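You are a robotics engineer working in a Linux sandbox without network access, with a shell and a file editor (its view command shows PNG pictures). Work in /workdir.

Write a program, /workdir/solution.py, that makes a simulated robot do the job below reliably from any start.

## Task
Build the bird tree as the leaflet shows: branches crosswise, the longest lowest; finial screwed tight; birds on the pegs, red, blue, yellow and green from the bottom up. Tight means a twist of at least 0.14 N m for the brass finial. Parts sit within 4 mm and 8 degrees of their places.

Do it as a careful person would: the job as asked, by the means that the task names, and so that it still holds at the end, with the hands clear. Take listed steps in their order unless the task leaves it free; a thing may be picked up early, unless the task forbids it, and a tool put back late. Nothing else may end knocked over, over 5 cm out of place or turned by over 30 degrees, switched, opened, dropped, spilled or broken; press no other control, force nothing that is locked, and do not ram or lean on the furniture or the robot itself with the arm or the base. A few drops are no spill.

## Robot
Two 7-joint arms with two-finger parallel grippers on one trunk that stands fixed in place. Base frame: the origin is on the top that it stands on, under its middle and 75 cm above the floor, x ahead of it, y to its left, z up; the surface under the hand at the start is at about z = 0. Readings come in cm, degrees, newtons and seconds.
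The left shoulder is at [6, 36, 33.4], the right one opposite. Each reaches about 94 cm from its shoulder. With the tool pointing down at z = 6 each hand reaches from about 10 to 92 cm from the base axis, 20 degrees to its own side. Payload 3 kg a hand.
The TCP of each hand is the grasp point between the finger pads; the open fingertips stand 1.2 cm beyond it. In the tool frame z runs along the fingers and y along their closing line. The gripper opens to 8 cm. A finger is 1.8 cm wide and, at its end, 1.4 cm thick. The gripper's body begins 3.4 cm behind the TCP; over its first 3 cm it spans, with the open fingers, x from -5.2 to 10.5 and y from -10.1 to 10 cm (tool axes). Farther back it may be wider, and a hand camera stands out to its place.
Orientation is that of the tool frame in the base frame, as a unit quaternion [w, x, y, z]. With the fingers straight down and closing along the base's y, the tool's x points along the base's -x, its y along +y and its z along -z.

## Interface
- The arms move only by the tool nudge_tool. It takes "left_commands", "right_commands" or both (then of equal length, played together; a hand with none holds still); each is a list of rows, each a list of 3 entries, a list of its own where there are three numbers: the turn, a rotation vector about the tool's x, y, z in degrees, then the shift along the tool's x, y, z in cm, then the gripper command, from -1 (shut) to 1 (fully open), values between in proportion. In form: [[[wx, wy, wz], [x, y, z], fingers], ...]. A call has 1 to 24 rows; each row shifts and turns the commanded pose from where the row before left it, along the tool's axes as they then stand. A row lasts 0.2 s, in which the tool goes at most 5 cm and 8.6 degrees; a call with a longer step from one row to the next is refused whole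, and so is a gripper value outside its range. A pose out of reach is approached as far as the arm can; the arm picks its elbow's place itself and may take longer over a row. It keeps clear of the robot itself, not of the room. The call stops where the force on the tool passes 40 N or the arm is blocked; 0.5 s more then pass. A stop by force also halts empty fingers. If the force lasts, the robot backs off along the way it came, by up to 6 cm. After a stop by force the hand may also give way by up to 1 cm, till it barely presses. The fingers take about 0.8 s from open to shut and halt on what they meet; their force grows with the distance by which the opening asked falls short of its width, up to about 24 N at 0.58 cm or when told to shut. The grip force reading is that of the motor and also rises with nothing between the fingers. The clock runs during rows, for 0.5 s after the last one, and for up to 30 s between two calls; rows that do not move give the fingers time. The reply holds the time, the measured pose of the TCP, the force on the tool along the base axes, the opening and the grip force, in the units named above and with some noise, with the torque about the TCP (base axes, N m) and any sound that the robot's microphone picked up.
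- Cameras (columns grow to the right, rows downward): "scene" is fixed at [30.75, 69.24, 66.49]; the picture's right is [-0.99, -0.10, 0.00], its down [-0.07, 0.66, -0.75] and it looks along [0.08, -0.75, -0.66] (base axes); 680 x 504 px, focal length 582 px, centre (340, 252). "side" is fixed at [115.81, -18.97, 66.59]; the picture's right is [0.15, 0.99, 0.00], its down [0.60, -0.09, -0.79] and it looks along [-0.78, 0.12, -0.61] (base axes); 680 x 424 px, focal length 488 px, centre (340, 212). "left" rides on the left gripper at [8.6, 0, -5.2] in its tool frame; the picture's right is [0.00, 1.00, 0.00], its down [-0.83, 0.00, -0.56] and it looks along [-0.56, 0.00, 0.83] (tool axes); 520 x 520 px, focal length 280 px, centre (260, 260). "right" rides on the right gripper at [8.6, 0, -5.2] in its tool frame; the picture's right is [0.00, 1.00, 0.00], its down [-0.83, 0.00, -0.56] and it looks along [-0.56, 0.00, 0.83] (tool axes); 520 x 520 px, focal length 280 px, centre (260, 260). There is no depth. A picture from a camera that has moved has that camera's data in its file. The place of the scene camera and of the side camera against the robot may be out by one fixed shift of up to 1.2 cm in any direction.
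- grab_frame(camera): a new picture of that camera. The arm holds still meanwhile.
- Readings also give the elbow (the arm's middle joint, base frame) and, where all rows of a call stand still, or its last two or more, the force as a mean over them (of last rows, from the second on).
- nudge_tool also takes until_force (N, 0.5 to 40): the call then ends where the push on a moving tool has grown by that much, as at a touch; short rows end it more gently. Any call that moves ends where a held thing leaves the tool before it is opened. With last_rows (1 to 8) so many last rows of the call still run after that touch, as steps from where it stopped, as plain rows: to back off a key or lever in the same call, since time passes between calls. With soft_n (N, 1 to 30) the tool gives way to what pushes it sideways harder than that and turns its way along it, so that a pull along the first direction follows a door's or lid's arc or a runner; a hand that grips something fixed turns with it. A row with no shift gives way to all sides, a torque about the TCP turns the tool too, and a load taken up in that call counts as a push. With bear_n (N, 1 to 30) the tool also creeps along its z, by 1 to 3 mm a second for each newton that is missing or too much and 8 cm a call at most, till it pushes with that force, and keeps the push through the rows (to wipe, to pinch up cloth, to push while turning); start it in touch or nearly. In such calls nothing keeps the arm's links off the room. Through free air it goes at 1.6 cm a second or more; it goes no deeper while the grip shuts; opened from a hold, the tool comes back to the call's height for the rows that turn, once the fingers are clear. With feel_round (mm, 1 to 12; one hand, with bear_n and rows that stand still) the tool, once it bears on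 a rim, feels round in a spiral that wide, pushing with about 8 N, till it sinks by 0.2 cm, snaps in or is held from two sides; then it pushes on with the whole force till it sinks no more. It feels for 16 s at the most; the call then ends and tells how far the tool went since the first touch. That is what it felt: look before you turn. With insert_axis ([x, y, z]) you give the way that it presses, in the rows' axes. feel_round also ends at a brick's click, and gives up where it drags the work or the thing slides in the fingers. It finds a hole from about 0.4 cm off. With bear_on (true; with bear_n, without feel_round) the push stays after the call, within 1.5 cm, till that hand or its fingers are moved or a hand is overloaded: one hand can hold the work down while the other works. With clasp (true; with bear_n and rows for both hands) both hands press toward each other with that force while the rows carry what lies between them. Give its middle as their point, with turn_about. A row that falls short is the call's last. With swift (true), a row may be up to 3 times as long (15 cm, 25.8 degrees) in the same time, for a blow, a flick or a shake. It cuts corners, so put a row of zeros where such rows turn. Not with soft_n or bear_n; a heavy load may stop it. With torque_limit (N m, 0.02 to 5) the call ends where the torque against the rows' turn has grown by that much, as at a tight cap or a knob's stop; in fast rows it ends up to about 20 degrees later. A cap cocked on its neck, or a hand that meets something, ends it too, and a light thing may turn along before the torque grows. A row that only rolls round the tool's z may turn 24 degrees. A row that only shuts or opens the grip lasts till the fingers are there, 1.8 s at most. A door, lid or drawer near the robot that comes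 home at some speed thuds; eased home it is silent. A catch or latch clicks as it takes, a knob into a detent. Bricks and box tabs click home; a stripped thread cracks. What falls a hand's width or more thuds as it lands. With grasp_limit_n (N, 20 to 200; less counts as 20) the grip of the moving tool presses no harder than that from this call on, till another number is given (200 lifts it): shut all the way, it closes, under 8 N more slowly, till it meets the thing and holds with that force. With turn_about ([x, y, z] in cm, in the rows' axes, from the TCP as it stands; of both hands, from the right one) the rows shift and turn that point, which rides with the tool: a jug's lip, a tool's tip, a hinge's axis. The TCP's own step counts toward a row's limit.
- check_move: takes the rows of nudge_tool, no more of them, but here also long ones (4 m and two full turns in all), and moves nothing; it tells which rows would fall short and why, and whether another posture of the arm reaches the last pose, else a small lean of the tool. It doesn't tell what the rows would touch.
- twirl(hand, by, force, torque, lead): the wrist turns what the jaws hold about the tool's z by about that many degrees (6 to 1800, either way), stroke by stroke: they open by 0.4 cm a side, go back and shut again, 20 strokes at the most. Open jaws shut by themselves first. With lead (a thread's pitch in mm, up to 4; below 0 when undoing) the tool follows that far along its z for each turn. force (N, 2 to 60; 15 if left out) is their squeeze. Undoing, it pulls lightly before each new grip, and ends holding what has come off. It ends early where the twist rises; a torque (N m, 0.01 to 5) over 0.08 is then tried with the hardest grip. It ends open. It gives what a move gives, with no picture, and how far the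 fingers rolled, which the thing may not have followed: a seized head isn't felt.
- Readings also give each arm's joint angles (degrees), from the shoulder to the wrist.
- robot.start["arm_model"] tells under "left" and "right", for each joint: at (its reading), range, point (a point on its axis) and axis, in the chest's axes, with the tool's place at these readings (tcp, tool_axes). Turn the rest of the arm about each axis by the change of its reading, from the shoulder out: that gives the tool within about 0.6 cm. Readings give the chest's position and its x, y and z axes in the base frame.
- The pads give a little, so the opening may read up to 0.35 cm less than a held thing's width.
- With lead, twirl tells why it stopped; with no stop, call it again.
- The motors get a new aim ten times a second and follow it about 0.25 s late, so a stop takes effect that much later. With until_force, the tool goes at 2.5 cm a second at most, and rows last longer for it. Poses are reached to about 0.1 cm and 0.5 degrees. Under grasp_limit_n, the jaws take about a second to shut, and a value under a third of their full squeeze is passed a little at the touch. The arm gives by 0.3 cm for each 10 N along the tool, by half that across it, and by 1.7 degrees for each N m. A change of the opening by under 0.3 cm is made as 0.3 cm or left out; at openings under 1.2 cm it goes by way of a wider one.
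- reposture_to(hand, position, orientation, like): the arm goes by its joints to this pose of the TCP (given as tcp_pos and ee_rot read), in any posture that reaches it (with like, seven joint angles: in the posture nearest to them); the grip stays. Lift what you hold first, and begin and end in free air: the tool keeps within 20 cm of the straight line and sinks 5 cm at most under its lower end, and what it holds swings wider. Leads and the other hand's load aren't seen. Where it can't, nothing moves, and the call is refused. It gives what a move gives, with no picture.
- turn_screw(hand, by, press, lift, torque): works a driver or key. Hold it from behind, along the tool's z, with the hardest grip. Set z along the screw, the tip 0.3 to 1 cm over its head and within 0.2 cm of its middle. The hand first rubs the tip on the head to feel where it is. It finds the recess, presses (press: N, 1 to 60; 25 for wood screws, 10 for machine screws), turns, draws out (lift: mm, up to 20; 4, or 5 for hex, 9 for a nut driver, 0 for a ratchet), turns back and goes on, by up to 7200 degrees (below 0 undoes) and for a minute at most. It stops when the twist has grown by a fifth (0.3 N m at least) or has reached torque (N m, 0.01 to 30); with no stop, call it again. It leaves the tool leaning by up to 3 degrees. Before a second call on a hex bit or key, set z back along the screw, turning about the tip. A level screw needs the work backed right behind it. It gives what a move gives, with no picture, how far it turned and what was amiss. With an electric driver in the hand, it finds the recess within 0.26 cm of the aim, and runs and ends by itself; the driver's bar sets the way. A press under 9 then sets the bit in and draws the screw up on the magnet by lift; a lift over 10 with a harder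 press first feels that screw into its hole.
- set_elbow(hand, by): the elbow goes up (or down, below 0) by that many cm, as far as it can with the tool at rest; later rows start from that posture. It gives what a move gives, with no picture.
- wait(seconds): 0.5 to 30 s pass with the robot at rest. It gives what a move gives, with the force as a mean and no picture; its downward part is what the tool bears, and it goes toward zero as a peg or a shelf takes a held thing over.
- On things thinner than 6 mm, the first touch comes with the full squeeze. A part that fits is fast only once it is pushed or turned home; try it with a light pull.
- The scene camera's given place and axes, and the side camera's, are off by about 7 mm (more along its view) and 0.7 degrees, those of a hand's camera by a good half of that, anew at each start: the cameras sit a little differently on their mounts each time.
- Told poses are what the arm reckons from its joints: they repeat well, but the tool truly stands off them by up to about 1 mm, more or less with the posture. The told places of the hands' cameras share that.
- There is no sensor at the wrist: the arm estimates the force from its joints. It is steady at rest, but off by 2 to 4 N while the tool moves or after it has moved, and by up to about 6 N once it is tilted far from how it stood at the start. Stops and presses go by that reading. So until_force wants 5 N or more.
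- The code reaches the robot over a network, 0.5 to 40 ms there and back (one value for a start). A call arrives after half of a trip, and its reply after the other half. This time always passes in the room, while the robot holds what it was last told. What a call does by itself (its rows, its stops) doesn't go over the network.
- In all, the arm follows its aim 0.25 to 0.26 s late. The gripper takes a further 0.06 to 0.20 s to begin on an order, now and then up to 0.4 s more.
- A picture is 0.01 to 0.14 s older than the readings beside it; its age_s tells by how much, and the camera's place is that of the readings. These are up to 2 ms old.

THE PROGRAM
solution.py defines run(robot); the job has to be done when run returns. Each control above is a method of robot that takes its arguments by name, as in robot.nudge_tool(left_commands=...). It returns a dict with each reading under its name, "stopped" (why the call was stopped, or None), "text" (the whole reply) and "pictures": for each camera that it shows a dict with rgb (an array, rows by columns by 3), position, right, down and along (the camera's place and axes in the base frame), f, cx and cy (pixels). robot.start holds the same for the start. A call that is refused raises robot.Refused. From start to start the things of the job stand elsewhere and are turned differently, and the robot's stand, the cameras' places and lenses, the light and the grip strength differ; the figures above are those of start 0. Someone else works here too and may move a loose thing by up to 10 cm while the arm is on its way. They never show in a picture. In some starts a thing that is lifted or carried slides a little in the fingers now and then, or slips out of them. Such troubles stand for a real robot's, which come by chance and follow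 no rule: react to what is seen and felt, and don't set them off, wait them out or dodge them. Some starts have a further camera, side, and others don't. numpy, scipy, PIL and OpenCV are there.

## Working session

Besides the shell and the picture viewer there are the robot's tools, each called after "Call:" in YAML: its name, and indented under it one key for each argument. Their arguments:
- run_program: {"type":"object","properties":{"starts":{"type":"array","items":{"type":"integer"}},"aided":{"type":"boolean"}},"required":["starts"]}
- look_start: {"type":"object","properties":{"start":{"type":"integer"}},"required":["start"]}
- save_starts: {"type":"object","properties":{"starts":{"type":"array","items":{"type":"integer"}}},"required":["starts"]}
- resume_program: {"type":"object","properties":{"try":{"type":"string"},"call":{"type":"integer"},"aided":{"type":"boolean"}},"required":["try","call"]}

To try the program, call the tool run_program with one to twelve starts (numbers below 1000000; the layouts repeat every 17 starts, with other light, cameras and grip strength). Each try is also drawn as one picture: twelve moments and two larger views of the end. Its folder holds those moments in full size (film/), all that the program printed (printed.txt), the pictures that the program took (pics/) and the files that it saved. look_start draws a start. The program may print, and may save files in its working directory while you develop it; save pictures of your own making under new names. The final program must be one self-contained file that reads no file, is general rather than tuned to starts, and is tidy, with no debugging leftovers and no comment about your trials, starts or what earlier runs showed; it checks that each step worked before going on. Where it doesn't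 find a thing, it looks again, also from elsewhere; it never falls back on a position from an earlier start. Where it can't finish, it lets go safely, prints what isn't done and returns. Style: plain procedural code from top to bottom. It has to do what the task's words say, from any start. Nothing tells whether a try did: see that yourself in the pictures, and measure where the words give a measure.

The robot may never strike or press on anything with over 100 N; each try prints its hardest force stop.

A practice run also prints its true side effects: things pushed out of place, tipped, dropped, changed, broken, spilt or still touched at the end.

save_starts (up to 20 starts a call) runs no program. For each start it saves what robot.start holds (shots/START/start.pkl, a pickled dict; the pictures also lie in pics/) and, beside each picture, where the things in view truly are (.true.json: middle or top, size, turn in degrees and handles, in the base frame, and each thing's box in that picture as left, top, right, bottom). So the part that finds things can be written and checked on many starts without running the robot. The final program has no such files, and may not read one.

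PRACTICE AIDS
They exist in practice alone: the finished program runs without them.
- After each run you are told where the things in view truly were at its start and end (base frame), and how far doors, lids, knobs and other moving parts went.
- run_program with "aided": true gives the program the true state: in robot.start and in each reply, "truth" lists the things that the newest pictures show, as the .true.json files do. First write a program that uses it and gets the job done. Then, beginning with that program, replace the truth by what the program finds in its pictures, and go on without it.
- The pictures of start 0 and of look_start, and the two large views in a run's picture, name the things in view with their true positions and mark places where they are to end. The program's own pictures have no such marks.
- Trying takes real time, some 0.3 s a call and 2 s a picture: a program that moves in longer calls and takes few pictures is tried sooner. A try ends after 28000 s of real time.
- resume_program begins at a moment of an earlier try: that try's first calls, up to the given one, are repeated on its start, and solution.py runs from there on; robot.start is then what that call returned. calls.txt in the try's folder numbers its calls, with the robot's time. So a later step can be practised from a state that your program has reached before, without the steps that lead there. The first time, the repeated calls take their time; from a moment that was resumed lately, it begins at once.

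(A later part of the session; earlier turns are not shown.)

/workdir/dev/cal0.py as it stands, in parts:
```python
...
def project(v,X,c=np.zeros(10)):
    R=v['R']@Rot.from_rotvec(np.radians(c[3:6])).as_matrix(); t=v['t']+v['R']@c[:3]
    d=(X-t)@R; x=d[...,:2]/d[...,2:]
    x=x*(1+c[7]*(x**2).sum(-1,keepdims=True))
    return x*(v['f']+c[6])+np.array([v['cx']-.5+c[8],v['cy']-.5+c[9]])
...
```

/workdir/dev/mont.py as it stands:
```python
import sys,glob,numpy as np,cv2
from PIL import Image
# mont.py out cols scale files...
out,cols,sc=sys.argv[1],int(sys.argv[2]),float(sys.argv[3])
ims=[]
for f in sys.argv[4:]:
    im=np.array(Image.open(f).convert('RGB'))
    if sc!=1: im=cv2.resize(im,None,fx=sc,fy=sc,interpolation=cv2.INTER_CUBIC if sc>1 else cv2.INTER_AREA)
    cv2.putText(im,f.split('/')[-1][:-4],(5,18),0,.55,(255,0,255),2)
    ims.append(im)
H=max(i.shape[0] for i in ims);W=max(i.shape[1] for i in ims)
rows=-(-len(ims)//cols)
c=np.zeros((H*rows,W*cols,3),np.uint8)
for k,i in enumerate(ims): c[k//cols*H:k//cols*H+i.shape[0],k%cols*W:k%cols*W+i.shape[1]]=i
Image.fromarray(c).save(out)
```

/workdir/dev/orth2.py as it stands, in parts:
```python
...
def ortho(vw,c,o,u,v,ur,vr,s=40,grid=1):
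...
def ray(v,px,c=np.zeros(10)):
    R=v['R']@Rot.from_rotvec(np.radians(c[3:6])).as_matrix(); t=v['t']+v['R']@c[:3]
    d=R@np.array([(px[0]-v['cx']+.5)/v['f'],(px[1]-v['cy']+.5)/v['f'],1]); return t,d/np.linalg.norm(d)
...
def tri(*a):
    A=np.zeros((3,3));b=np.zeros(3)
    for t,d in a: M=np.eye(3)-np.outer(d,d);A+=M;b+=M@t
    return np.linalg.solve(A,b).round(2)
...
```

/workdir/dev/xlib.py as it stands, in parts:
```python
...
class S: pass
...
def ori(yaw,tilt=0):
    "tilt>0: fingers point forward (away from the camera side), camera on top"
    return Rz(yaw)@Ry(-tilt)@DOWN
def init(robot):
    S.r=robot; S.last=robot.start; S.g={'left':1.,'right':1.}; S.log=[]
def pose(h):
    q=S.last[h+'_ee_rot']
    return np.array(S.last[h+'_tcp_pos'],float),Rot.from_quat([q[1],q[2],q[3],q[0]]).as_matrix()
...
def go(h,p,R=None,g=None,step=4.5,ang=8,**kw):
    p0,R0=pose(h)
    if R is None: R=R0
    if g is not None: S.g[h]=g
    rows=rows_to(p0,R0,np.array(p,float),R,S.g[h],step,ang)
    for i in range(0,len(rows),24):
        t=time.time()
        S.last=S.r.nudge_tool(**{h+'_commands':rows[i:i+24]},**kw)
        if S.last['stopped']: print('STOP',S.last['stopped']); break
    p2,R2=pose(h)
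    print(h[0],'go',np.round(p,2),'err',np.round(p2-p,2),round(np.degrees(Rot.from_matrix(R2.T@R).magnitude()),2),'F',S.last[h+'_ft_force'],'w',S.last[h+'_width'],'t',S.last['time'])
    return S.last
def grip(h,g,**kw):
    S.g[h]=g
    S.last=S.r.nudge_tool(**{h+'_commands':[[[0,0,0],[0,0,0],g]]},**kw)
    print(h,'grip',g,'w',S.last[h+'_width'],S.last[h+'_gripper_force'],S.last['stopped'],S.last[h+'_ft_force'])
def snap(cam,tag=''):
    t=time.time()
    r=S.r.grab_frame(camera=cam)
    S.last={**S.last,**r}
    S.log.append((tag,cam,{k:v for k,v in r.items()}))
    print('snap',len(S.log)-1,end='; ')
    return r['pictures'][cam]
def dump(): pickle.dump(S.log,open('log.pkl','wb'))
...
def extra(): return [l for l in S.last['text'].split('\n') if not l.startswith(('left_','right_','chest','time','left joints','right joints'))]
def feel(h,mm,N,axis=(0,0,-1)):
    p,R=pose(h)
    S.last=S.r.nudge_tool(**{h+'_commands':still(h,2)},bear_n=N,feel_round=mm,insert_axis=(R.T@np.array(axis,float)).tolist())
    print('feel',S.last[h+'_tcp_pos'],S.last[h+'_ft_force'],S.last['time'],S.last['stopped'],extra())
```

```bash
cd /workdir; sed 's/stopped in row.*as was asked;.*/FORCE/' runs/008_start1/printed.txt | cut -c1-230 | head -52; P=runs/008_start1/pics; F=($(ls $P/*.png | grep -v 000_)); echo ${#F[@]}; python3 dev/mont.py dev/o.png 4 0.8 ${F[@]: -22:12}
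```

```text
l go [52.5  2.  14. ] err [-0.11  0.02  0.06] 0.23 F [0.5, -1.0, -0.9] w 7.99 t 33.3
r go [ 52.5 -36.   24. ] err [0.06 0.03 0.07] 0.49 F [1.9, -1.8, 0.6] w 7.99 t 34.6
r go [ 50 -45  25] err [ 0.    0.03 -0.1 ] 0.11 F [1.1, -0.4, 0.6] w 7.99 t 37.5
left grip 0.2 w 4.79 0.0 None [-0.4, 0.2, -0.4]
l go [58.4  1.5 14. ] err [0.04 0.03 0.03] 0.14 F [-0.1, 0.4, -0.2] w 4.79 t 39.6
l go [58.4  1.5  3.9] err [ 0.01 -0.1  -0.01] 0.36 F [1.3, 0.5, 0.6] w 4.79 t 40.7
left grip -1 w 2.88 26.0 None [1.3, 0.4, 0.5]
snap 0; l go [58.4  1.5 27. ] err [ 0.02  0.13 -0.01] 0.34 F [1.8, 0.2, -0.9] w 2.88 t 44.1
l go [ 52.6 -17.   26. ] err [ 0.02 -0.09  0.05] 0.23 F [2.3, 0.8, 0.4] w 2.88 t 45.8
snap 1; l go [ 52.6 -17.   21. ] err [-0.03  0.1  -0.03] 0.34 F [2.6, 1.0, -1.0] w 2.84 t 48.6
snap 2; ['taken']
left grip 0.2 w 4.75 0.1 None [2.2, 1.1, -1.2]
['heard: thud', 'stops so far: 1, the hardest at 40 N']
snap 3; l go [ 52.5 -17.   27. ] err [-0.02  0.05  0.  ] 0.34 F [1.6, 0.3, -2.3] w 4.75 t 50.4
l go [52 10 25] err [ 0.04 -0.01  0.09] 0.36 F [0.6, -0.7, -0.5] w 4.75 t 52.5
right grip -0.1 w 3.64 0.0 None [1.7, 0.9, 1.4]
r go [ 47.  -44.3  10. ] err [ 0.02 -0.01 -0.08] 0.34 F [1.8, -0.8, 1.6] w 3.64 t 55.0
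r go [ 47.  -44.3   2.7] err [0.01 0.   0.1 ] 0.26 F [1.3, 0.4, 1.7] w 3.64 t 58.4
snap 4; right grip -1 w 1.73 25.7 None [1.5, 0.2, 1.8]
snap 5; r go [ 47.  -44.3  26. ] err [ 0.03 -0.03  0.04] 0.35 F [-0.1, -1.3, -1.6] w 1.73 t 61.0
snap 6; r go [ 52.5 -25.   26. ] err [ 0.11 -0.02 -0.08] 0.6 F [-0.1, 1.1, 2.0] w 1.73 t 66.2
r go [ 52.5 -19.7  24. ] err [-0.07  0.03 -0.03] 0.32 F [0.3, -0.5, 1.4] w 1.73 t 67.3
snap 7; r go [ 52.5 -19.7  23. ] err [ 0.01 -0.08  0.01] 0.29 F [-1.3, -1.8, 2.3] w 1.73 t 68.0
snap 8; r go [ 52.5 -19.7  20.5] err [-0.04  0.06 -0.02] 0.38 F [0.7, -1.9, 1.6] w 1.73 t 70.4
snap 9; feel [52.59, -19.6, 16.81] [0.3, -3.2, 1.2] 77.0 stopped in row 2 (right hand): it sank and bears again, or is held from two sides; the commanded pose is now the measured one ['the right tool went since the first touch: [0
snap 10; r go [ 52.59 -19.6   23.2 ] err [-0.02  0.07  0.08] 0.11 F [0.4, 0.2, 0.8] w 1.73 t 79.0
r go [ 52.59 -19.6   23.  ] err [ 0.06 -0.04 -0.05] 0.18 F [0.1, -0.1, 1.0] w 1.73 t 80.1
(0, 0) r go [ 52.59 -19.6   21.  ] err [-0.03 -0.03 -0.03] 0.05 F [-0.5, -1.5, 1.7] w 1.73 t 82.6
snap 11; r go [ 52.59 -19.6   23.2 ] err [-0.06 -0.03  0.02] 0.05 F [1.7, -1.5, 2.1] w 1.73 t 83.7
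r go [ 52.64 -19.6   23.  ] err [ 0.    0.   -0.01] 0.05 F [2.0, -1.7, 2.3] w 1.73 t 84.9
(0.05, 0) r go [ 52.64 -19.6   21.  ] err [ 0.04 -0.03  0.06] 0.05 F [0.7, 0.1, -1.1] w 1.73 t 87.4
snap 12; r go [ 52.59 -19.6   23.2 ] err [ 0.01  0.01 -0.03] 0.05 F [0.6, -0.8, 1.2] w 1.73 t 88.5
r go [ 52.54 -19.6   23.  ] err [0.02 0.11 0.04] 0.05 F [1.0, -0.7, 1.1] w 1.73 t 89.5
(-0.05, 0) STOP FORCE
r go [ 52.54 -19.6   21.  ] err [0.01 0.1  1.82] 0.18 F [0.8, -0.9, 2.5] w 1.73 t 90.6
snap 13; r go [ 52.59 -19.6   23.2 ] err [-0.02 -0.06 -0.02] 0.41 F [-0.5, 0.4, 1.5] w 1.73 t 91.3
r go [ 52.69 -19.6   23.  ] err [-0.05  0.02 -0.01] 0.05 F [-0.7, 0.5, 0.2] w 1.73 t 92.4
(0.1, 0) STOP FORCE
r go [ 52.69 -19.6   21.  ] err [ 0.07 -0.01  1.89] 0.17 F [-0.3, 0.8, 2.4] w 1.73 t 93.5
snap 14; r go [ 52.59 -19.6   23.2 ] err [-0.03  0.    0.01] 0.05 F [0.2, -0.3, 1.3] w 1.73 t 94.2
r go [ 52.49 -19.6   23.  ] err [ 0.03 -0.02 -0.09] 0.17 F [0.0, -1.3, 1.8] w 1.73 t 95.3
(-0.1, 0) r go [ 52.49 -19.6   21.  ] err [-0.04  0.03  0.07] 0.41 F [0.5, -0.7, 0.7] w 1.73 t 97.9
snap 15; r go [ 52.59 -19.6   23.2 ] err [0.01 0.01 0.04] 0.11 F [0.6, -0.2, -0.5] w 1.73 t 99.0
r go [ 52.59 -19.5   23.  ] err [-0.03  0.   -0.02] 0.2 F [0.9, -0.1, -1.2] w 1.73 t 100.1
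(0, 0.1) STOP FORCE
r go [ 52.59 -19.5   21.  ] err [0.02 0.02 1.8 ] 0.09 F [-0.1, 0.8, 0.9] w 1.73 t 101.3
snap 16; r go [ 52.59 -19.6   23.2 ] err [-0.01 -0.06  0.02] 0.2 F [-0.2, -0.1, 1.4] w 1.73 t 102.0
r go [ 52.59 -19.7   23.  ] err [ 0.    0.03 -0.03] 0.4 F [-0.2, -0.5, 0.3] w 1.73 t 103.2
(0, -0.1) r go [ 52.59 -19.7   21.  ] err [-0.04  0.08  0.05] 0.2 F [1.6, -0.4, 1.3] w 1.73 t 105.7
snap 17; r go [ 52.59 -19.6   23.2 ] err [ 0.01 -0.02 -0.04] 0.11 F [0.4, -1.2, -0.8] w 1.73 t 106.8
r go [ 52.74 -19.6   23.  ] err [ 0.02 -0.05  0.08] 0.2 F [0.7, -1.1, 0.5] w 1.73 t 107.9
(0.15, 0) STOP FORCE
23
```

View /workdir/dev/o.png

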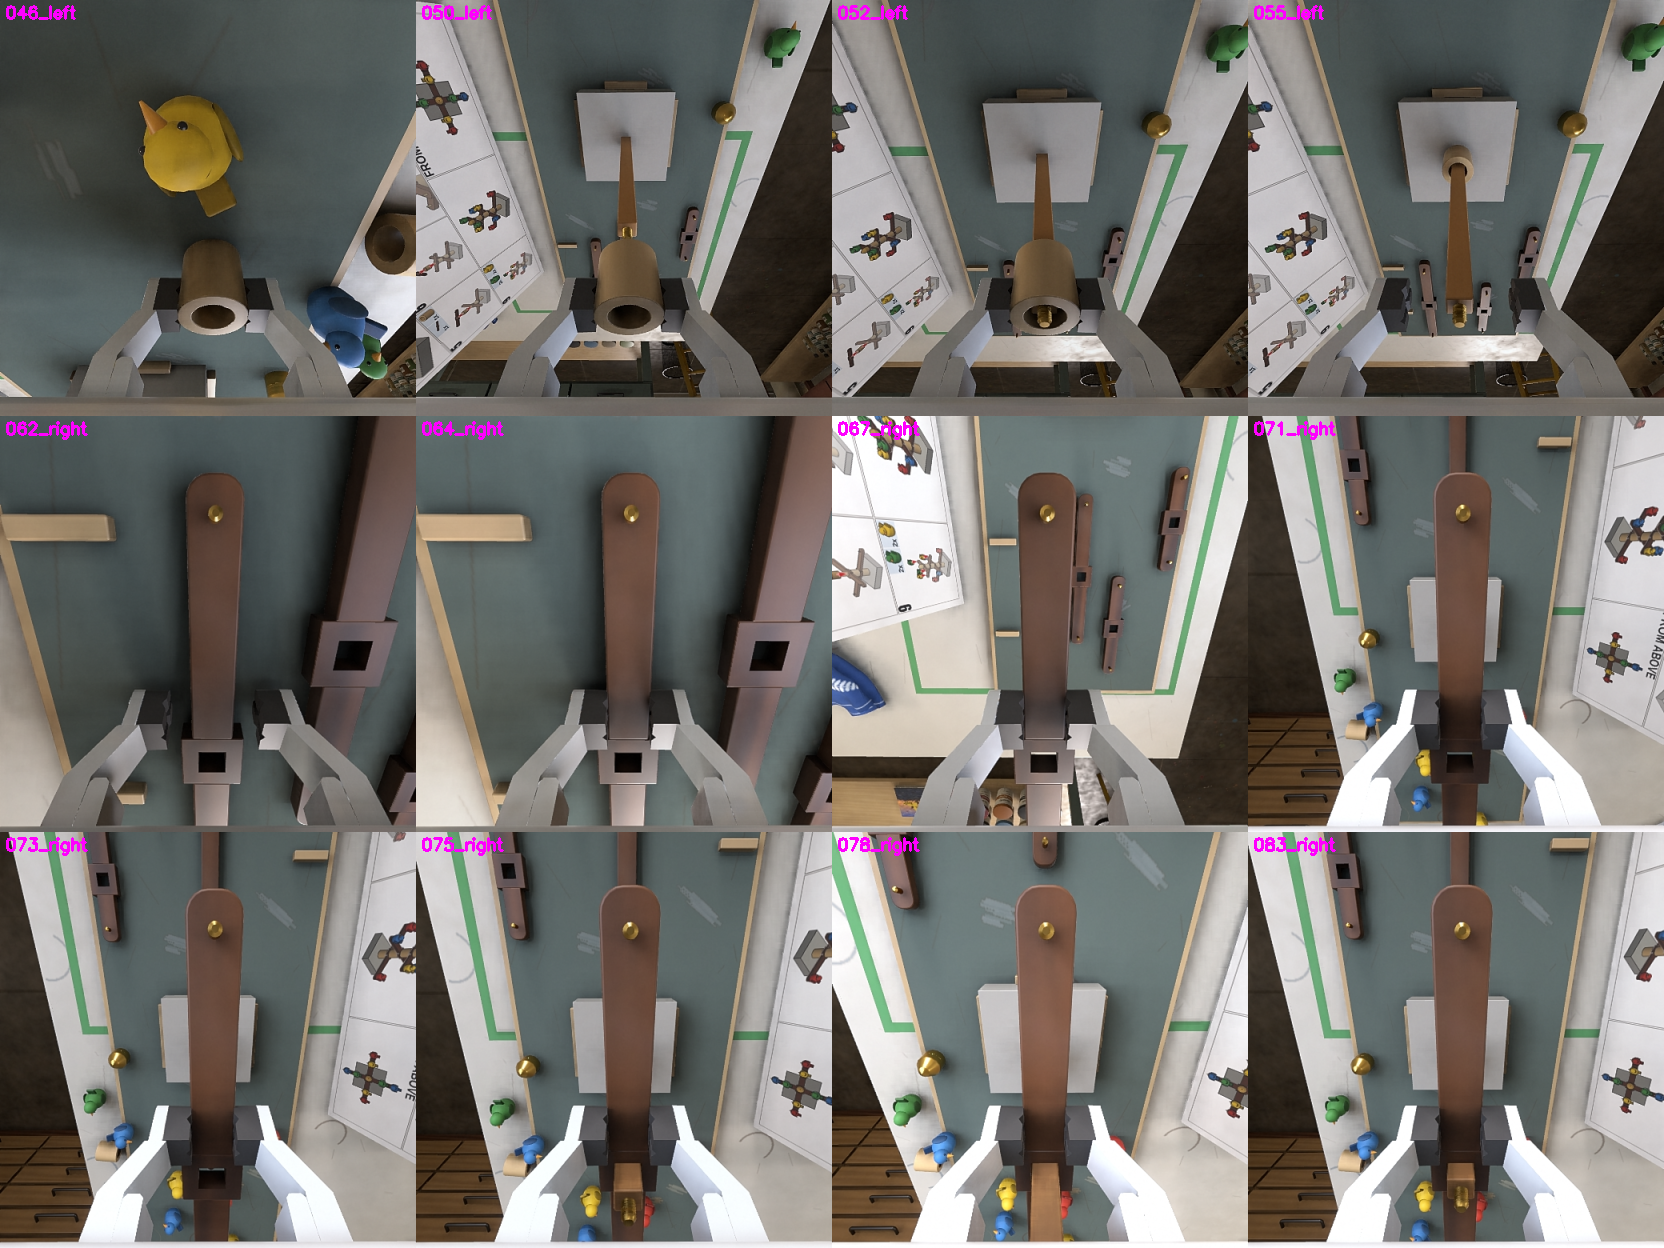

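```bash
cd /workdir/dev; cat > t.py <<'E'
from orth2 import *
F=[v for v in V if v['tag']=='finial']
rs=[]
for v in F:
    x=project(v,np.array([63.5,-11.5,2.6]),c)
    hsv=cv2.cvtColor(v['rgb'],cv2.COLOR_RGB2HSV)
    m=((hsv[...,0]>15)&(hsv[...,0]<32)&(hsv[...,1]>120)).astype(np.uint8)
    n,l,st,ce=cv2.connectedComponentsWithStats(cv2.morphologyEx(m,cv2.MORPH_CLOSE,np.ones((5,5))))
    k=min([i for i in range(1,n) if st[i,4]>500],key=lambda i:np.linalg.norm(ce[i]-x)); rs.append(ray(v,ce[k],c))
X=tri(*rs);print(X)
ims=[]
for v in [F[0],F[3],F[2]]:
    d=X-v['t'];d[2]=0;d/=np.linalg.norm(d)
    ims.append(ortho(v,c,[X[0],X[1],1.2],[d[1],-d[0],0],[0,0,1],(-2.5,2.5),(-2,5),90,.5))
ims.append(ortho(F[6],c,[X[0],X[1],2.5],[1,0,0],[0,1,0],(-2.5,2.5),(-3.5,3.5),90,.5))
Image.fromarray(np.hstack(ims)).save('o.png')
E
python3 t.py; tail -3 ../runs/008_start1/calls.txt
```

```text
[ 64.78 -14.07   2.05]
107 117.4 s nudge_tool
108 119.9 s nudge_tool
109 120.0 s grab_frame
```

View /workdir/dev/o.png

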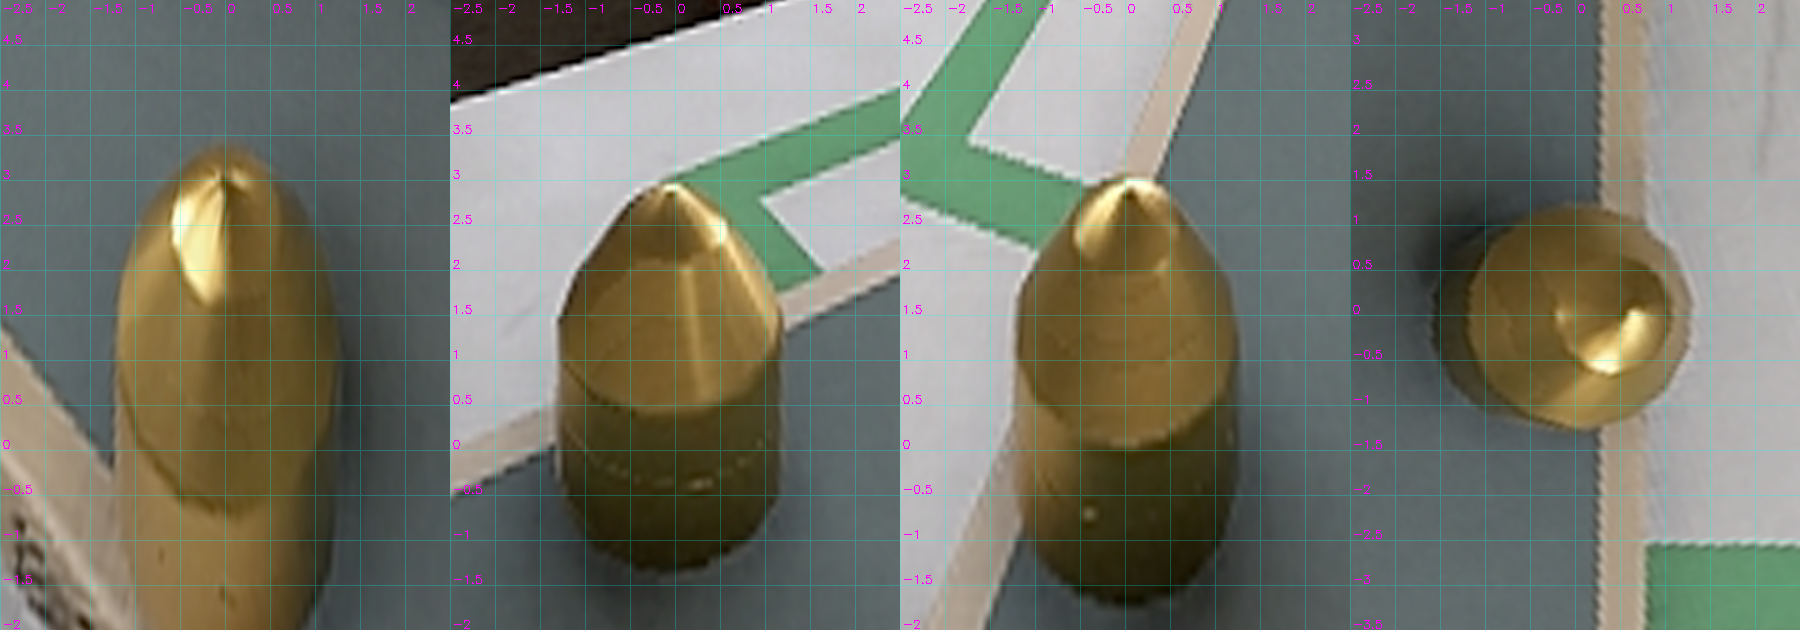

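```bash
cd /workdir; cat > dev/e6.py <<'E'
def run(robot):
    init(robot)
    C=np.array([52.5,-17,0])
    h='right'; S.g[h]=-1
    p,R=pose(h)
    go(h,[p[0],p[1],17.5]); grip(h,0); print(extra()); go(h,[52.5,-30,24]); go(h,[50,-45,25])
    h='left'
    R=ori(-90,0)
    grip(h,.1)
    go(h,[64.78,-14.07,27],R); go(h,[64.78,-14.07,2.6],R,step=2); grip(h,-1); snap(h)
    go(h,[64.78,-14.07,27],R); go(h,C+[.1,0,24.5],R); snap(h)
    go(h,C+[.1,0,22],R,until_force=5,step=.2); snap(h); print(extra())
    feel(h,3,5); snap(h)
    for k in range(4):
        S.last=robot.twirl(hand=h,by=720,force=20,torque=.2,lead=1.0); print(S.last['time'],S.last[h+'_tcp_pos'],S.last[h+'_width'],S.last[h+'_wrist_torque'],S.last[h+'_ft_force'],S.last[h+'_joint angles'],extra()); snap(h)
        if S.last['stopped']: break
    print({k:v for k,v in S.last.items() if k not in('text','pictures') and not k.startswith(('left_','right_'))})
    grip(h,.1)
    go(h,C+[0,0,30]); go(h,[52.5,-5,30],R); snap(h)
    # bird
    R=ori(157+90-360+180,20)
    R=ori(157+90-360,0)
    go(h,[49.2,9.9,20],R); go(h,[49.2,9.9,2.7],R); grip(h,-1)
    go(h,[49.2,9.9,16],R); R=ori(-90,0); go(h,[52.6,-6.5,13],R); snap(h)
    go(h,[52.6,-6.5,11],R); snap(h)
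    go(h,[52.6,-6.5,9],R,until_force=5,step=.2); snap(h); print(extra())
    feel(h,3,12); snap(h)
    p=pose(h)[0]
    for d in [(0,0),(.1,0),(-.1,0),(0,.1),(0,-.1),(.15,0),(-.15,0),(0,.2),(0,-.2)]:
        go(h,[p[0],p[1],11],R,step=.3); go(h,[p[0]+d[0],p[1]+d[1],10.9],R,step=.1)
        print(d,end=' ');go(h,[p[0]+d[0],p[1]+d[1],9.2],R,step=.2,until_force=6); print(extra()[:1])
    dump()
E
sed -i "s/print('STOP',S.last\['stopped'\])/print('STOP',S.last['stopped'][:75])/" dev/xlib.py
cat dev/xlib.py dev/e6.py > solution.py
```

```text
(no output)
```

Call:
resume_program:
  try: "008_start1"
  call: 109

```text
start 1: the program ran to its end; ended at 425 s after 68 calls; force stops 1, the hardest at 45 N; side effects: tree bird red1 is still touched; picture: runs/009_start1/film.png
truly, at the start (base frame, cm): square tree stem middle [41.7, -44.0, 2.5], turned -103.0 degrees; wooden spacer middle [68.6, 2.6, 1.4], turned -96.0 degrees; perching bird middle [43.0, -0.5, 3.1], turned -18.0 degrees; perching bird middle [49.2, 9.9, 3.1], turned 157.0 degrees; perching bird middle [58.6, 17.4, 3.1], turned 49.0 degrees; wooden spacer middle [58.4, 1.5, 2.8], turned -32.0 degrees; long branch middle [52.3, -41.5, 2.2], turned 90.0 degrees; perching bird middle [65.8, -1.8, 3.1], turned -89.0 degrees; longest branch middle [47.0, -47.0, 2.2], turned 90.0 degrees; wooden spacer middle [69.7, 18.1, 1.4], turned 90.0 degrees; perching bird middle [57.8, 7.7, 3.1], turned -150.0 degrees; perching bird middle [47.6, 24.8, 3.1], turned 45.0 degrees; perching bird middle [35.7, 20.1, 1.9], turned -60.0 degrees; wooden spacer middle [52.7, 19.2, 2.8], turned 35.0 degrees; shortest branch middle [63.6, -34.7, 2.2], turned 90.0 degrees; perching bird middle [69.3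, -7.6, 1.9], turned -180.0 degrees
truly, at the end (base frame, cm): square tree stem middle [52.5, -17.0, 11.8], turned 89.0 degrees; wooden spacer middle [68.6, 2.6, 1.4], turned -96.0 degrees; perching bird middle [43.0, -0.5, 3.1], turned -18.0 degrees; perching bird middle [52.4, -4.3, 9.7], turned 177.0 degrees; perching bird middle [58.6, 17.4, 3.1], turned 49.0 degrees; wooden spacer middle [52.5, -17.1, 5.6], turned -88.0 degrees; long branch middle [52.3, -41.5, 2.2], turned 90.0 degrees; perching bird middle [65.8, -1.8, 3.1], turned -89.0 degrees; longest branch middle [52.5, -17.0, 8.2], turned -91.0 degrees; wooden spacer middle [69.7, 18.1, 1.4], turned 90.0 degrees; perching bird middle [57.8, 7.7, 3.1], turned -150.0 degrees; perching bird middle [47.6, 24.8, 3.1], turned 45.0 degrees; perching bird middle [35.7, 20.1, 1.9], turned -60.0 degrees; wooden spacer middle [52.7, 19.2, 2.8], turned 35.0 degrees; shortest branch middle [63.6, -34.7, 2.2], turned 90.0 degrees; perching bird middle [69.3, -7.6, 1.9], turned -180.0 degrees
23 11.  ] err [-0.01 -0.05  0.01] 0.23 F [1.8, 1.0, -2.1] w 2.34 t 385.0
l go [52.69 -6.23 10.9 ] err [-0.04  0.01  0.02] 0.36 F [2.1, 0.6, -1.7] w 2.34 t 385.9
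(0.1, 0) l go [52.69 -6.23  9.2 ] err [-0.02 -0.02  0.  ] 0.3 F [2.0, -0.3, -0.7] w 2.34 t 388.2
['stops so far: 2, the hardest at 45 N']
l go [52.59 -6.23 11.  ] err [0.01 0.01 0.  ] 0.36 F [2.8, -0.2, -0.9] w 2.34 t 390.1
l go [52.49 -6.23 10.9 ] err [-0.02  0.   -0.06] 0.3 F [2.4, -1.2, 0.0] w 2.34 t 391.1
(-0.1, 0) l go [52.49 -6.23  9.2 ] err [-0.02  0.01  0.08] 0.23 F [1.3, 0.7, 0.8] w 2.34 t 393.4
['stops so far: 2, the hardest at 45 N']
l go [52.59 -6.23 11.  ] err [0.02 0.03 0.  ] 0.23 F [0.9, -0.5, -2.0] w 2.34 t 395.1
l go [52.59 -6.13 10.9 ] err [ 0.02 -0.07  0.09] 0.23 F [0.9, -0.5, -1.8] w 2.34 t 396.0
(0, 0.1) l go [52.59 -6.13  9.2 ] err [-0.02  0.05 -0.14] 0.41 F [1.0, -0.4, -0.1] w 2.34 t 398.4
['stops so far: 2, the hardest at 45 N']
l go [52.59 -6.23 11.  ] err [ 0.04 -0.04  0.1 ] 0.4 F [1.5, -0.2, -2.3] w 2.34 t 400.3
l go [52.59 -6.33 10.9 ] err [-0.06  0.05  0.02] 0.36 F [2.2, -0.1, -1.7] w 2.34 t 401.4
(0, -0.1) l go [52.59 -6.33  9.2 ] err [ 0.04 -0.02 -0.03] 0.36 F [1.2, -0.5, -0.7] w 2.34 t 403.7
['stops so far: 2, the hardest at 45 N']
l go [52.59 -6.23 11.  ] err [ 0.05 -0.04 -0.05] 0.4 F [1.4, 0.4, -1.3] w 2.34 t 405.6
l go [52.74 -6.23 10.9 ] err [-0.01  0.05  0.09] 0.18 F [0.9, 0.3, -0.6] w 2.34 t 406.9
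(0.15, 0) l go [52.74 -6.23  9.2 ] err [-0.07 -0.03 -0.06] 0.18 F [2.2, -0.3, 0.9] w 2.34 t 409.2
['stops so far: 2, the hardest at 45 N']
l go [52.59 -6.23 11.  ] err [ 0.05 -0.06  0.04] 0.18 F [1.3, -0.5, -0.6] w 2.34 t 411.1
l go [52.44 -6.23 10.9 ] err [0.03 0.06 0.01] 0.47 F [1.7, -0.9, -0.5] w 2.34 t 412.2
(-0.15, 0) l go [52.44 -6.23  9.2 ] err [ 0.01 -0.01 -0.02] 0.61 F [1.1, -1.2, 0.3] w 2.34 t 414.6
['stops so far: 2, the hardest at 45 N']
l go [52.59 -6.23 11.  ] err [-0.02 -0.08  0.  ] 0.26 F [2.2, -0.7, -1.4] w 2.34 t 416.5
l go [52.59 -6.03 10.9 ] err [0.07 0.02 0.06] 0.26 F [1.8, -1.1, -1.6] w 2.34 t 417.6
(0, 0.2) l go [52.59 -6.03  9.2 ] err [-0.08 -0.02 -0.13] 0.37 F [1.5, -0.8, 0.1] w 2.34 t 419.9
['stops so far: 2, the hardest at 45 N']
l go [52.59 -6.23 11.  ] err [-0.03 -0.02  0.13] 0.18 F [1.7, -0.5, -2.6] w 2.34 t 421.9
l go [52.59 -6.43 10.9 ] err [ 0.03  0.07 -0.09] 0.37 F [1.4, 0.1, -1.7] w 2.34 t 423.0
(0, -0.2) l go [52.59 -6.43  9.2 ] err [-0.02 -0.07  0.01] 0.26 F [0.9, -0.7, -0.9] w 2.34 t 425.3
['stops so far: 2, the hardest at 45 N']
```

```bash
cd /workdir; ls; ls dev runs; cat runs/009_start1/printed.txt | cut -c1-400 | head -80
```

```text
dev
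pics
runs
shots
solution.py
start0
dev:
cal0.py
cal_left.npy
cal_right.npy
e1.py
e2.py
e3.py
e4.py
e5.py
e6.py
leaf.png
m1.py
m2.py
m3.py
m4.py
mont.py
o.png
o2.png
o3.png
orth2.py
ortho.py
sc0.png
sc12.png
sc16.png
sc4.png
sc8.png
sd.png
t.py
xlib.py

runs:
002_start1
003_start1
004_start1
005_start1
006_start1
007_start1
008_start1
009_start1
STOP stopped in row 2 (right hand): the force on the tool passed its limit at 45
r go [ 52.82 -19.51  17.5 ] err [0.5  0.19 2.9 ] 1.68 F [1.0, 0.4, 2.4] w 1.8 t 128.7
right grip 0 w 4.0 0.1 None [0.8, -0.5, 0.4]
['stops so far: 2, the hardest at 45 N']
r go [ 52.5 -30.   24. ] err [0.01 0.   0.02] 0.15 F [1.4, -0.7, 0.8] w 4.0 t 131.1
r go [ 50 -45  25] err [0.03 0.02 0.04] 0.0 F [-0.6, 0.2, 1.2] w 4.0 t 132.6
left grip 0.1 w 4.36 0.0 None [0.7, -0.8, 0.0]
l go [ 64.78 -14.07  27.  ] err [ 0.01 -0.01 -0.03] 0.2 F [2.1, -1.0, -0.4] w 4.36 t 136.0
l go [ 64.78 -14.07   2.6 ] err [0.11 0.01 0.22] 0.3 F [0.6, -0.7, 1.4] w 4.36 t 139.1
left grip -1 w 2.41 26.1 None [1.2, -0.7, 1.5]
snap 0; l go [ 64.78 -14.07  27.  ] err [-0.04 -0.12 -0.05] 0.47 F [0.9, -0.5, -2.5] w 2.41 t 142.0
l go [ 52.6 -17.   24.5] err [ 0.07 -0.06 -0.03] 0.36 F [0.8, -0.6, -1.9] w 2.41 t 143.1
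snap 1; STOP stopped in row 9 (left hand): the force on the tool changed by as much as w
l go [ 52.6 -17.   22. ] err [ 0.03 -0.09  1.13] 0.11 F [-0.5, -0.6, 0.3] w 2.41 t 145.4
snap 2; ['taken']
feel [52.4, -17.12, 23.15] [2.0, -0.6, 2.0] 162.5 None ['the left tool went since the first touch: [-0.25, -0.03, 0.03]', 'stops so far: 2, the hardest at 45 N']
snap 3; 212.6 [52.51, -16.92, 22.88] 3.82 [-0.09, 0.23, 0.0] [1.9, 0.2, -0.6] [33.4, 35.2, 19.2, 85.0, -11.0, 62.7, -35.5] ['stops so far: 2, the hardest at 45 N', 'fingers rolled: 720.0', 'strokes: 6']
snap 4; 262.8 [52.58, -16.94, 22.67] 3.82 [0.14, 0.38, 0.04] [2.1, -0.7, -1.4] [32.6, 35.8, 20.1, 84.6, -11.1, 62.9, -36.0] ['stops so far: 2, the hardest at 45 N', 'fingers rolled: 720.0', 'strokes: 6']
snap 5; 314.9 [52.82, -16.92, 22.45] 3.85 [0.04, 0.33, -0.07] [1.8, -0.4, -2.5] [32.3, 36.5, 20.4, 83.8, -10.9, 63.5, -36.5] ['stops so far: 2, the hardest at 45 N', 'fingers rolled: 720.0', 'strokes: 6']
snap 6; 351.4 [52.74, -16.9, 22.43] 3.89 [0.2, 0.13, 0.11] [0.9, -0.7, -0.6] [31.0, 36.6, 22.1, 84.0, -12.1, 63.4, -45.0] ['stops so far: 2, the hardest at 45 N', 'fingers rolled: 175.0', 'strokes: 5', 'stopped: the twist at the wrist rose to the torque asked for']
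snap 7; {'stopped': None, 'time': 351.4, 'chest position': [0.0, -0.01, 33.4], 'chest axes': [[1.0, 0.0, 0.0], [0.0, 1.0, 0.0], [0.0, 0.0, 1.0]], 'stops so far': '2, the hardest at 45 N', 'fingers rolled': 175.0, 'strokes': 5, 'taken': ''}
left grip 0.1 w 4.39 0.2 None [1.0, -0.6, -0.7]
l go [ 52.5 -17.   30. ] err [-0.01  0.01  0.06] 0.0 F [1.1, -0.5, -1.0] w 4.39 t 353.2
l go [52.5 -5.  30. ] err [0.07 0.02 0.03] 0.0 F [3.1, -1.2, -1.1] w 4.39 t 354.4
snap 8; l go [49.2  9.9 20. ] err [-0.04  0.03 -0.01] 0.36 F [1.9, 0.0, -0.1] w 4.39 t 356.0
l go [49.2  9.9  2.7] err [-0.02 -0.04  0.  ] 0.41 F [1.9, -0.3, -0.1] w 4.39 t 357.4
left grip -1 w 2.56 26.3 None [1.7, -0.9, -0.5]
l go [49.2  9.9 16. ] err [-0.02 -0.08 -0.02] 0.23 F [2.6, -0.8, -0.8] w 2.56 t 359.6
l go [52.6 -6.5 13. ] err [ 0.08 -0.03 -0.06] 0.3 F [0.5, 0.3, -0.7] w 2.56 t 360.9
snap 9; l go [52.6 -6.5 11. ] err [0.01 0.04 0.02] 0.41 F [1.1, 0.0, -1.8] w 2.56 t 361.7
snap 10; l go [52.6 -6.5  9. ] err [-0.07  0.05  0.06] 0.3 F [1.4, -0.3, 0.7] w 2.56 t 364.4
snap 11; ['taken']
feel [52.59, -6.23, 2.82] [0.5, -1.8, 5.3] 372.9 stopped in row 2 (left hand): it sank and bears again, or is held from two sides; the commanded pose is now the measured one ['the left tool went since the first touch: [-0.04, 0.26, -5.2]', 'stops so far: 2, the hardest at 45 N', 'stopped in row 2 (left hand): it sank and bears again, or is held from two sides; the commanded pose is now the measure
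snap 12; l go [52.59 -6.23 11.  ] err [-0.03  0.02 -0.39] 0.3 F [1.6, 0.1, -1.6] w 2.34 t 379.6
l go [52.59 -6.23 10.9 ] err [ 0.03 -0.03  0.09] 0.36 F [1.9, 0.0, -1.6] w 2.34 t 380.7
(0, 0) l go [52.59 -6.23  9.2 ] err [-0.03  0.05 -0.07] 0.24 F [1.6, -0.3, 0.6] w 2.34 t 383.1
['stops so far: 2, the hardest at 45 N']
l go [52.59 -6.23 11.  ] err [-0.01 -0.05  0.01] 0.23 F [1.8, 1.0, -2.1] w 2.34 t 385.0
l go [52.69 -6.23 10.9 ] err [-0.04  0.01  0.02] 0.36 F [2.1, 0.6, -1.7] w 2.34 t 385.9
(0.1, 0) l go [52.69 -6.23  9.2 ] err [-0.02 -0.02  0.  ] 0.3 F [2.0, -0.3, -0.7] w 2.34 t 388.2
['stops so far: 2, the hardest at 45 N']
l go [52.59 -6.23 11.  ] err [0.01 0.01 0.  ] 0.36 F [2.8, -0.2, -0.9] w 2.34 t 390.1
l go [52.49 -6.23 10.9 ] err [-0.02  0.   -0.06] 0.3 F [2.4, -1.2, 0.0] w 2.34 t 391.1
(-0.1, 0) l go [52.49 -6.23  9.2 ] err [-0.02  0.01  0.08] 0.23 F [1.3, 0.7, 0.8] w 2.34 t 393.4
['stops so far: 2, the hardest at 45 N']
l go [52.59 -6.23 11.  ] err [0.02 0.03 0.  ] 0.23 F [0.9, -0.5, -2.0] w 2.34 t 395.1
l go [52.59 -6.13 10.9 ] err [ 0.02 -0.07  0.09] 0.23 F [0.9, -0.5, -1.8] w 2.34 t 396.0
(0, 0.1) l go [52.59 -6.13  9.2 ] err [-0.02  0.05 -0.14] 0.41 F [1.0, -0.4, -0.1] w 2.34 t 398.4
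['stops so far: 2, the hardest at 45 N']
l go [52.59 -6.23 11.  ] err [ 0.04 -0.04  0.1 ] 0.4 F [1.5, -0.2, -2.3] w 2.34 t 400.3
l go [52.59 -6.33 10.9 ] err [-0.06  0.05  0.02] 0.36 F [2.2, -0.1, -1.7] w 2.34 t 401.4
(0, -0.1) l go [52.59 -6.33  9.2 ] err [ 0.04 -0.02 -0.03] 0.36 F [1.2, -0.5, -0.7] w 2.34 t 403.7
['stops so far: 2, the hardest at 45 N']
l go [52.59 -6.23 11.  ] err [ 0.05 -0.04 -0.05] 0.4 F [1.4, 0.4, -1.3] w 2.34 t 405.6
l go [52.74 -6.23 10.9 ] err [-0.01  0.05  0.09] 0.18 F [0.9, 0.3, -0.6] w 2.34 t 406.9
(0.15, 0) l go [52.74 -6.23  9.2 ] err [-0.07 -0.03 -0.06] 0.18 F [2.2, -0.3, 0.9] w 2.34 t 409.2
['stops so far: 2, the hardest at 45 N']
l go [52.59 -6.23 11.  ] err [ 0.05 -0.06  0.04] 0.18 F [1.3, -0.5, -0.6] w 2.34 t 411.1
l go [52.44 -6.23 10.9 ] err [0.03 0.06 0.01] 0.47 F [1.7, -0.9, -0.5] w 2.34 t 412.2
(-0.15, 0) l go [52.44 -6.23  9.2 ] err [ 0.01 -0.01 -0.02] 0.61 F [1.1, -1.2, 0.3] w 2.34 t 414.6
['stops so far: 2, the hardest at 45 N']
l go [52.59 -6.23 11.  ] err [-0.02 -0.08  0.  ] 0.26 F [2.2, -0.7, -1.4] w 2.34 t 416.5
l go [52.59 -6.03 10.9 ] err [0.07 0.02 0.06] 0.26 F [1.8, -1.1, -1.6] w 2.34 t 417.6
(0, 0.2) l go [52.59 -6.03  9.2 ] err [-0.08 -0.02 -0.13] 0.37 F [1.5, -0.8, 0.1] w 2.34 t 419.9
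['stops so far: 2, the hardest at 45 N']
l go [52.59 -6.23 11.  ] err [-0.03 -0.02  0.13] 0.18 F [1.7, -0.5, -2.6] w 2.34 t 421.9
l go [52.59 -6.43 10.9 ] err [ 0.03  0.07 -0.09] 0.37 F [1.4, 0.1, -1.7] w 2.34 t 423.0
(0, -0.2) l go [52.59 -6.43  9.2 ] err [-0.02 -0.07  0.01] 0.26 F [0.9, -0.7, -0.9] w 2.34 t 425.3
['stops so far: 2, the hardest at 45 N']
```

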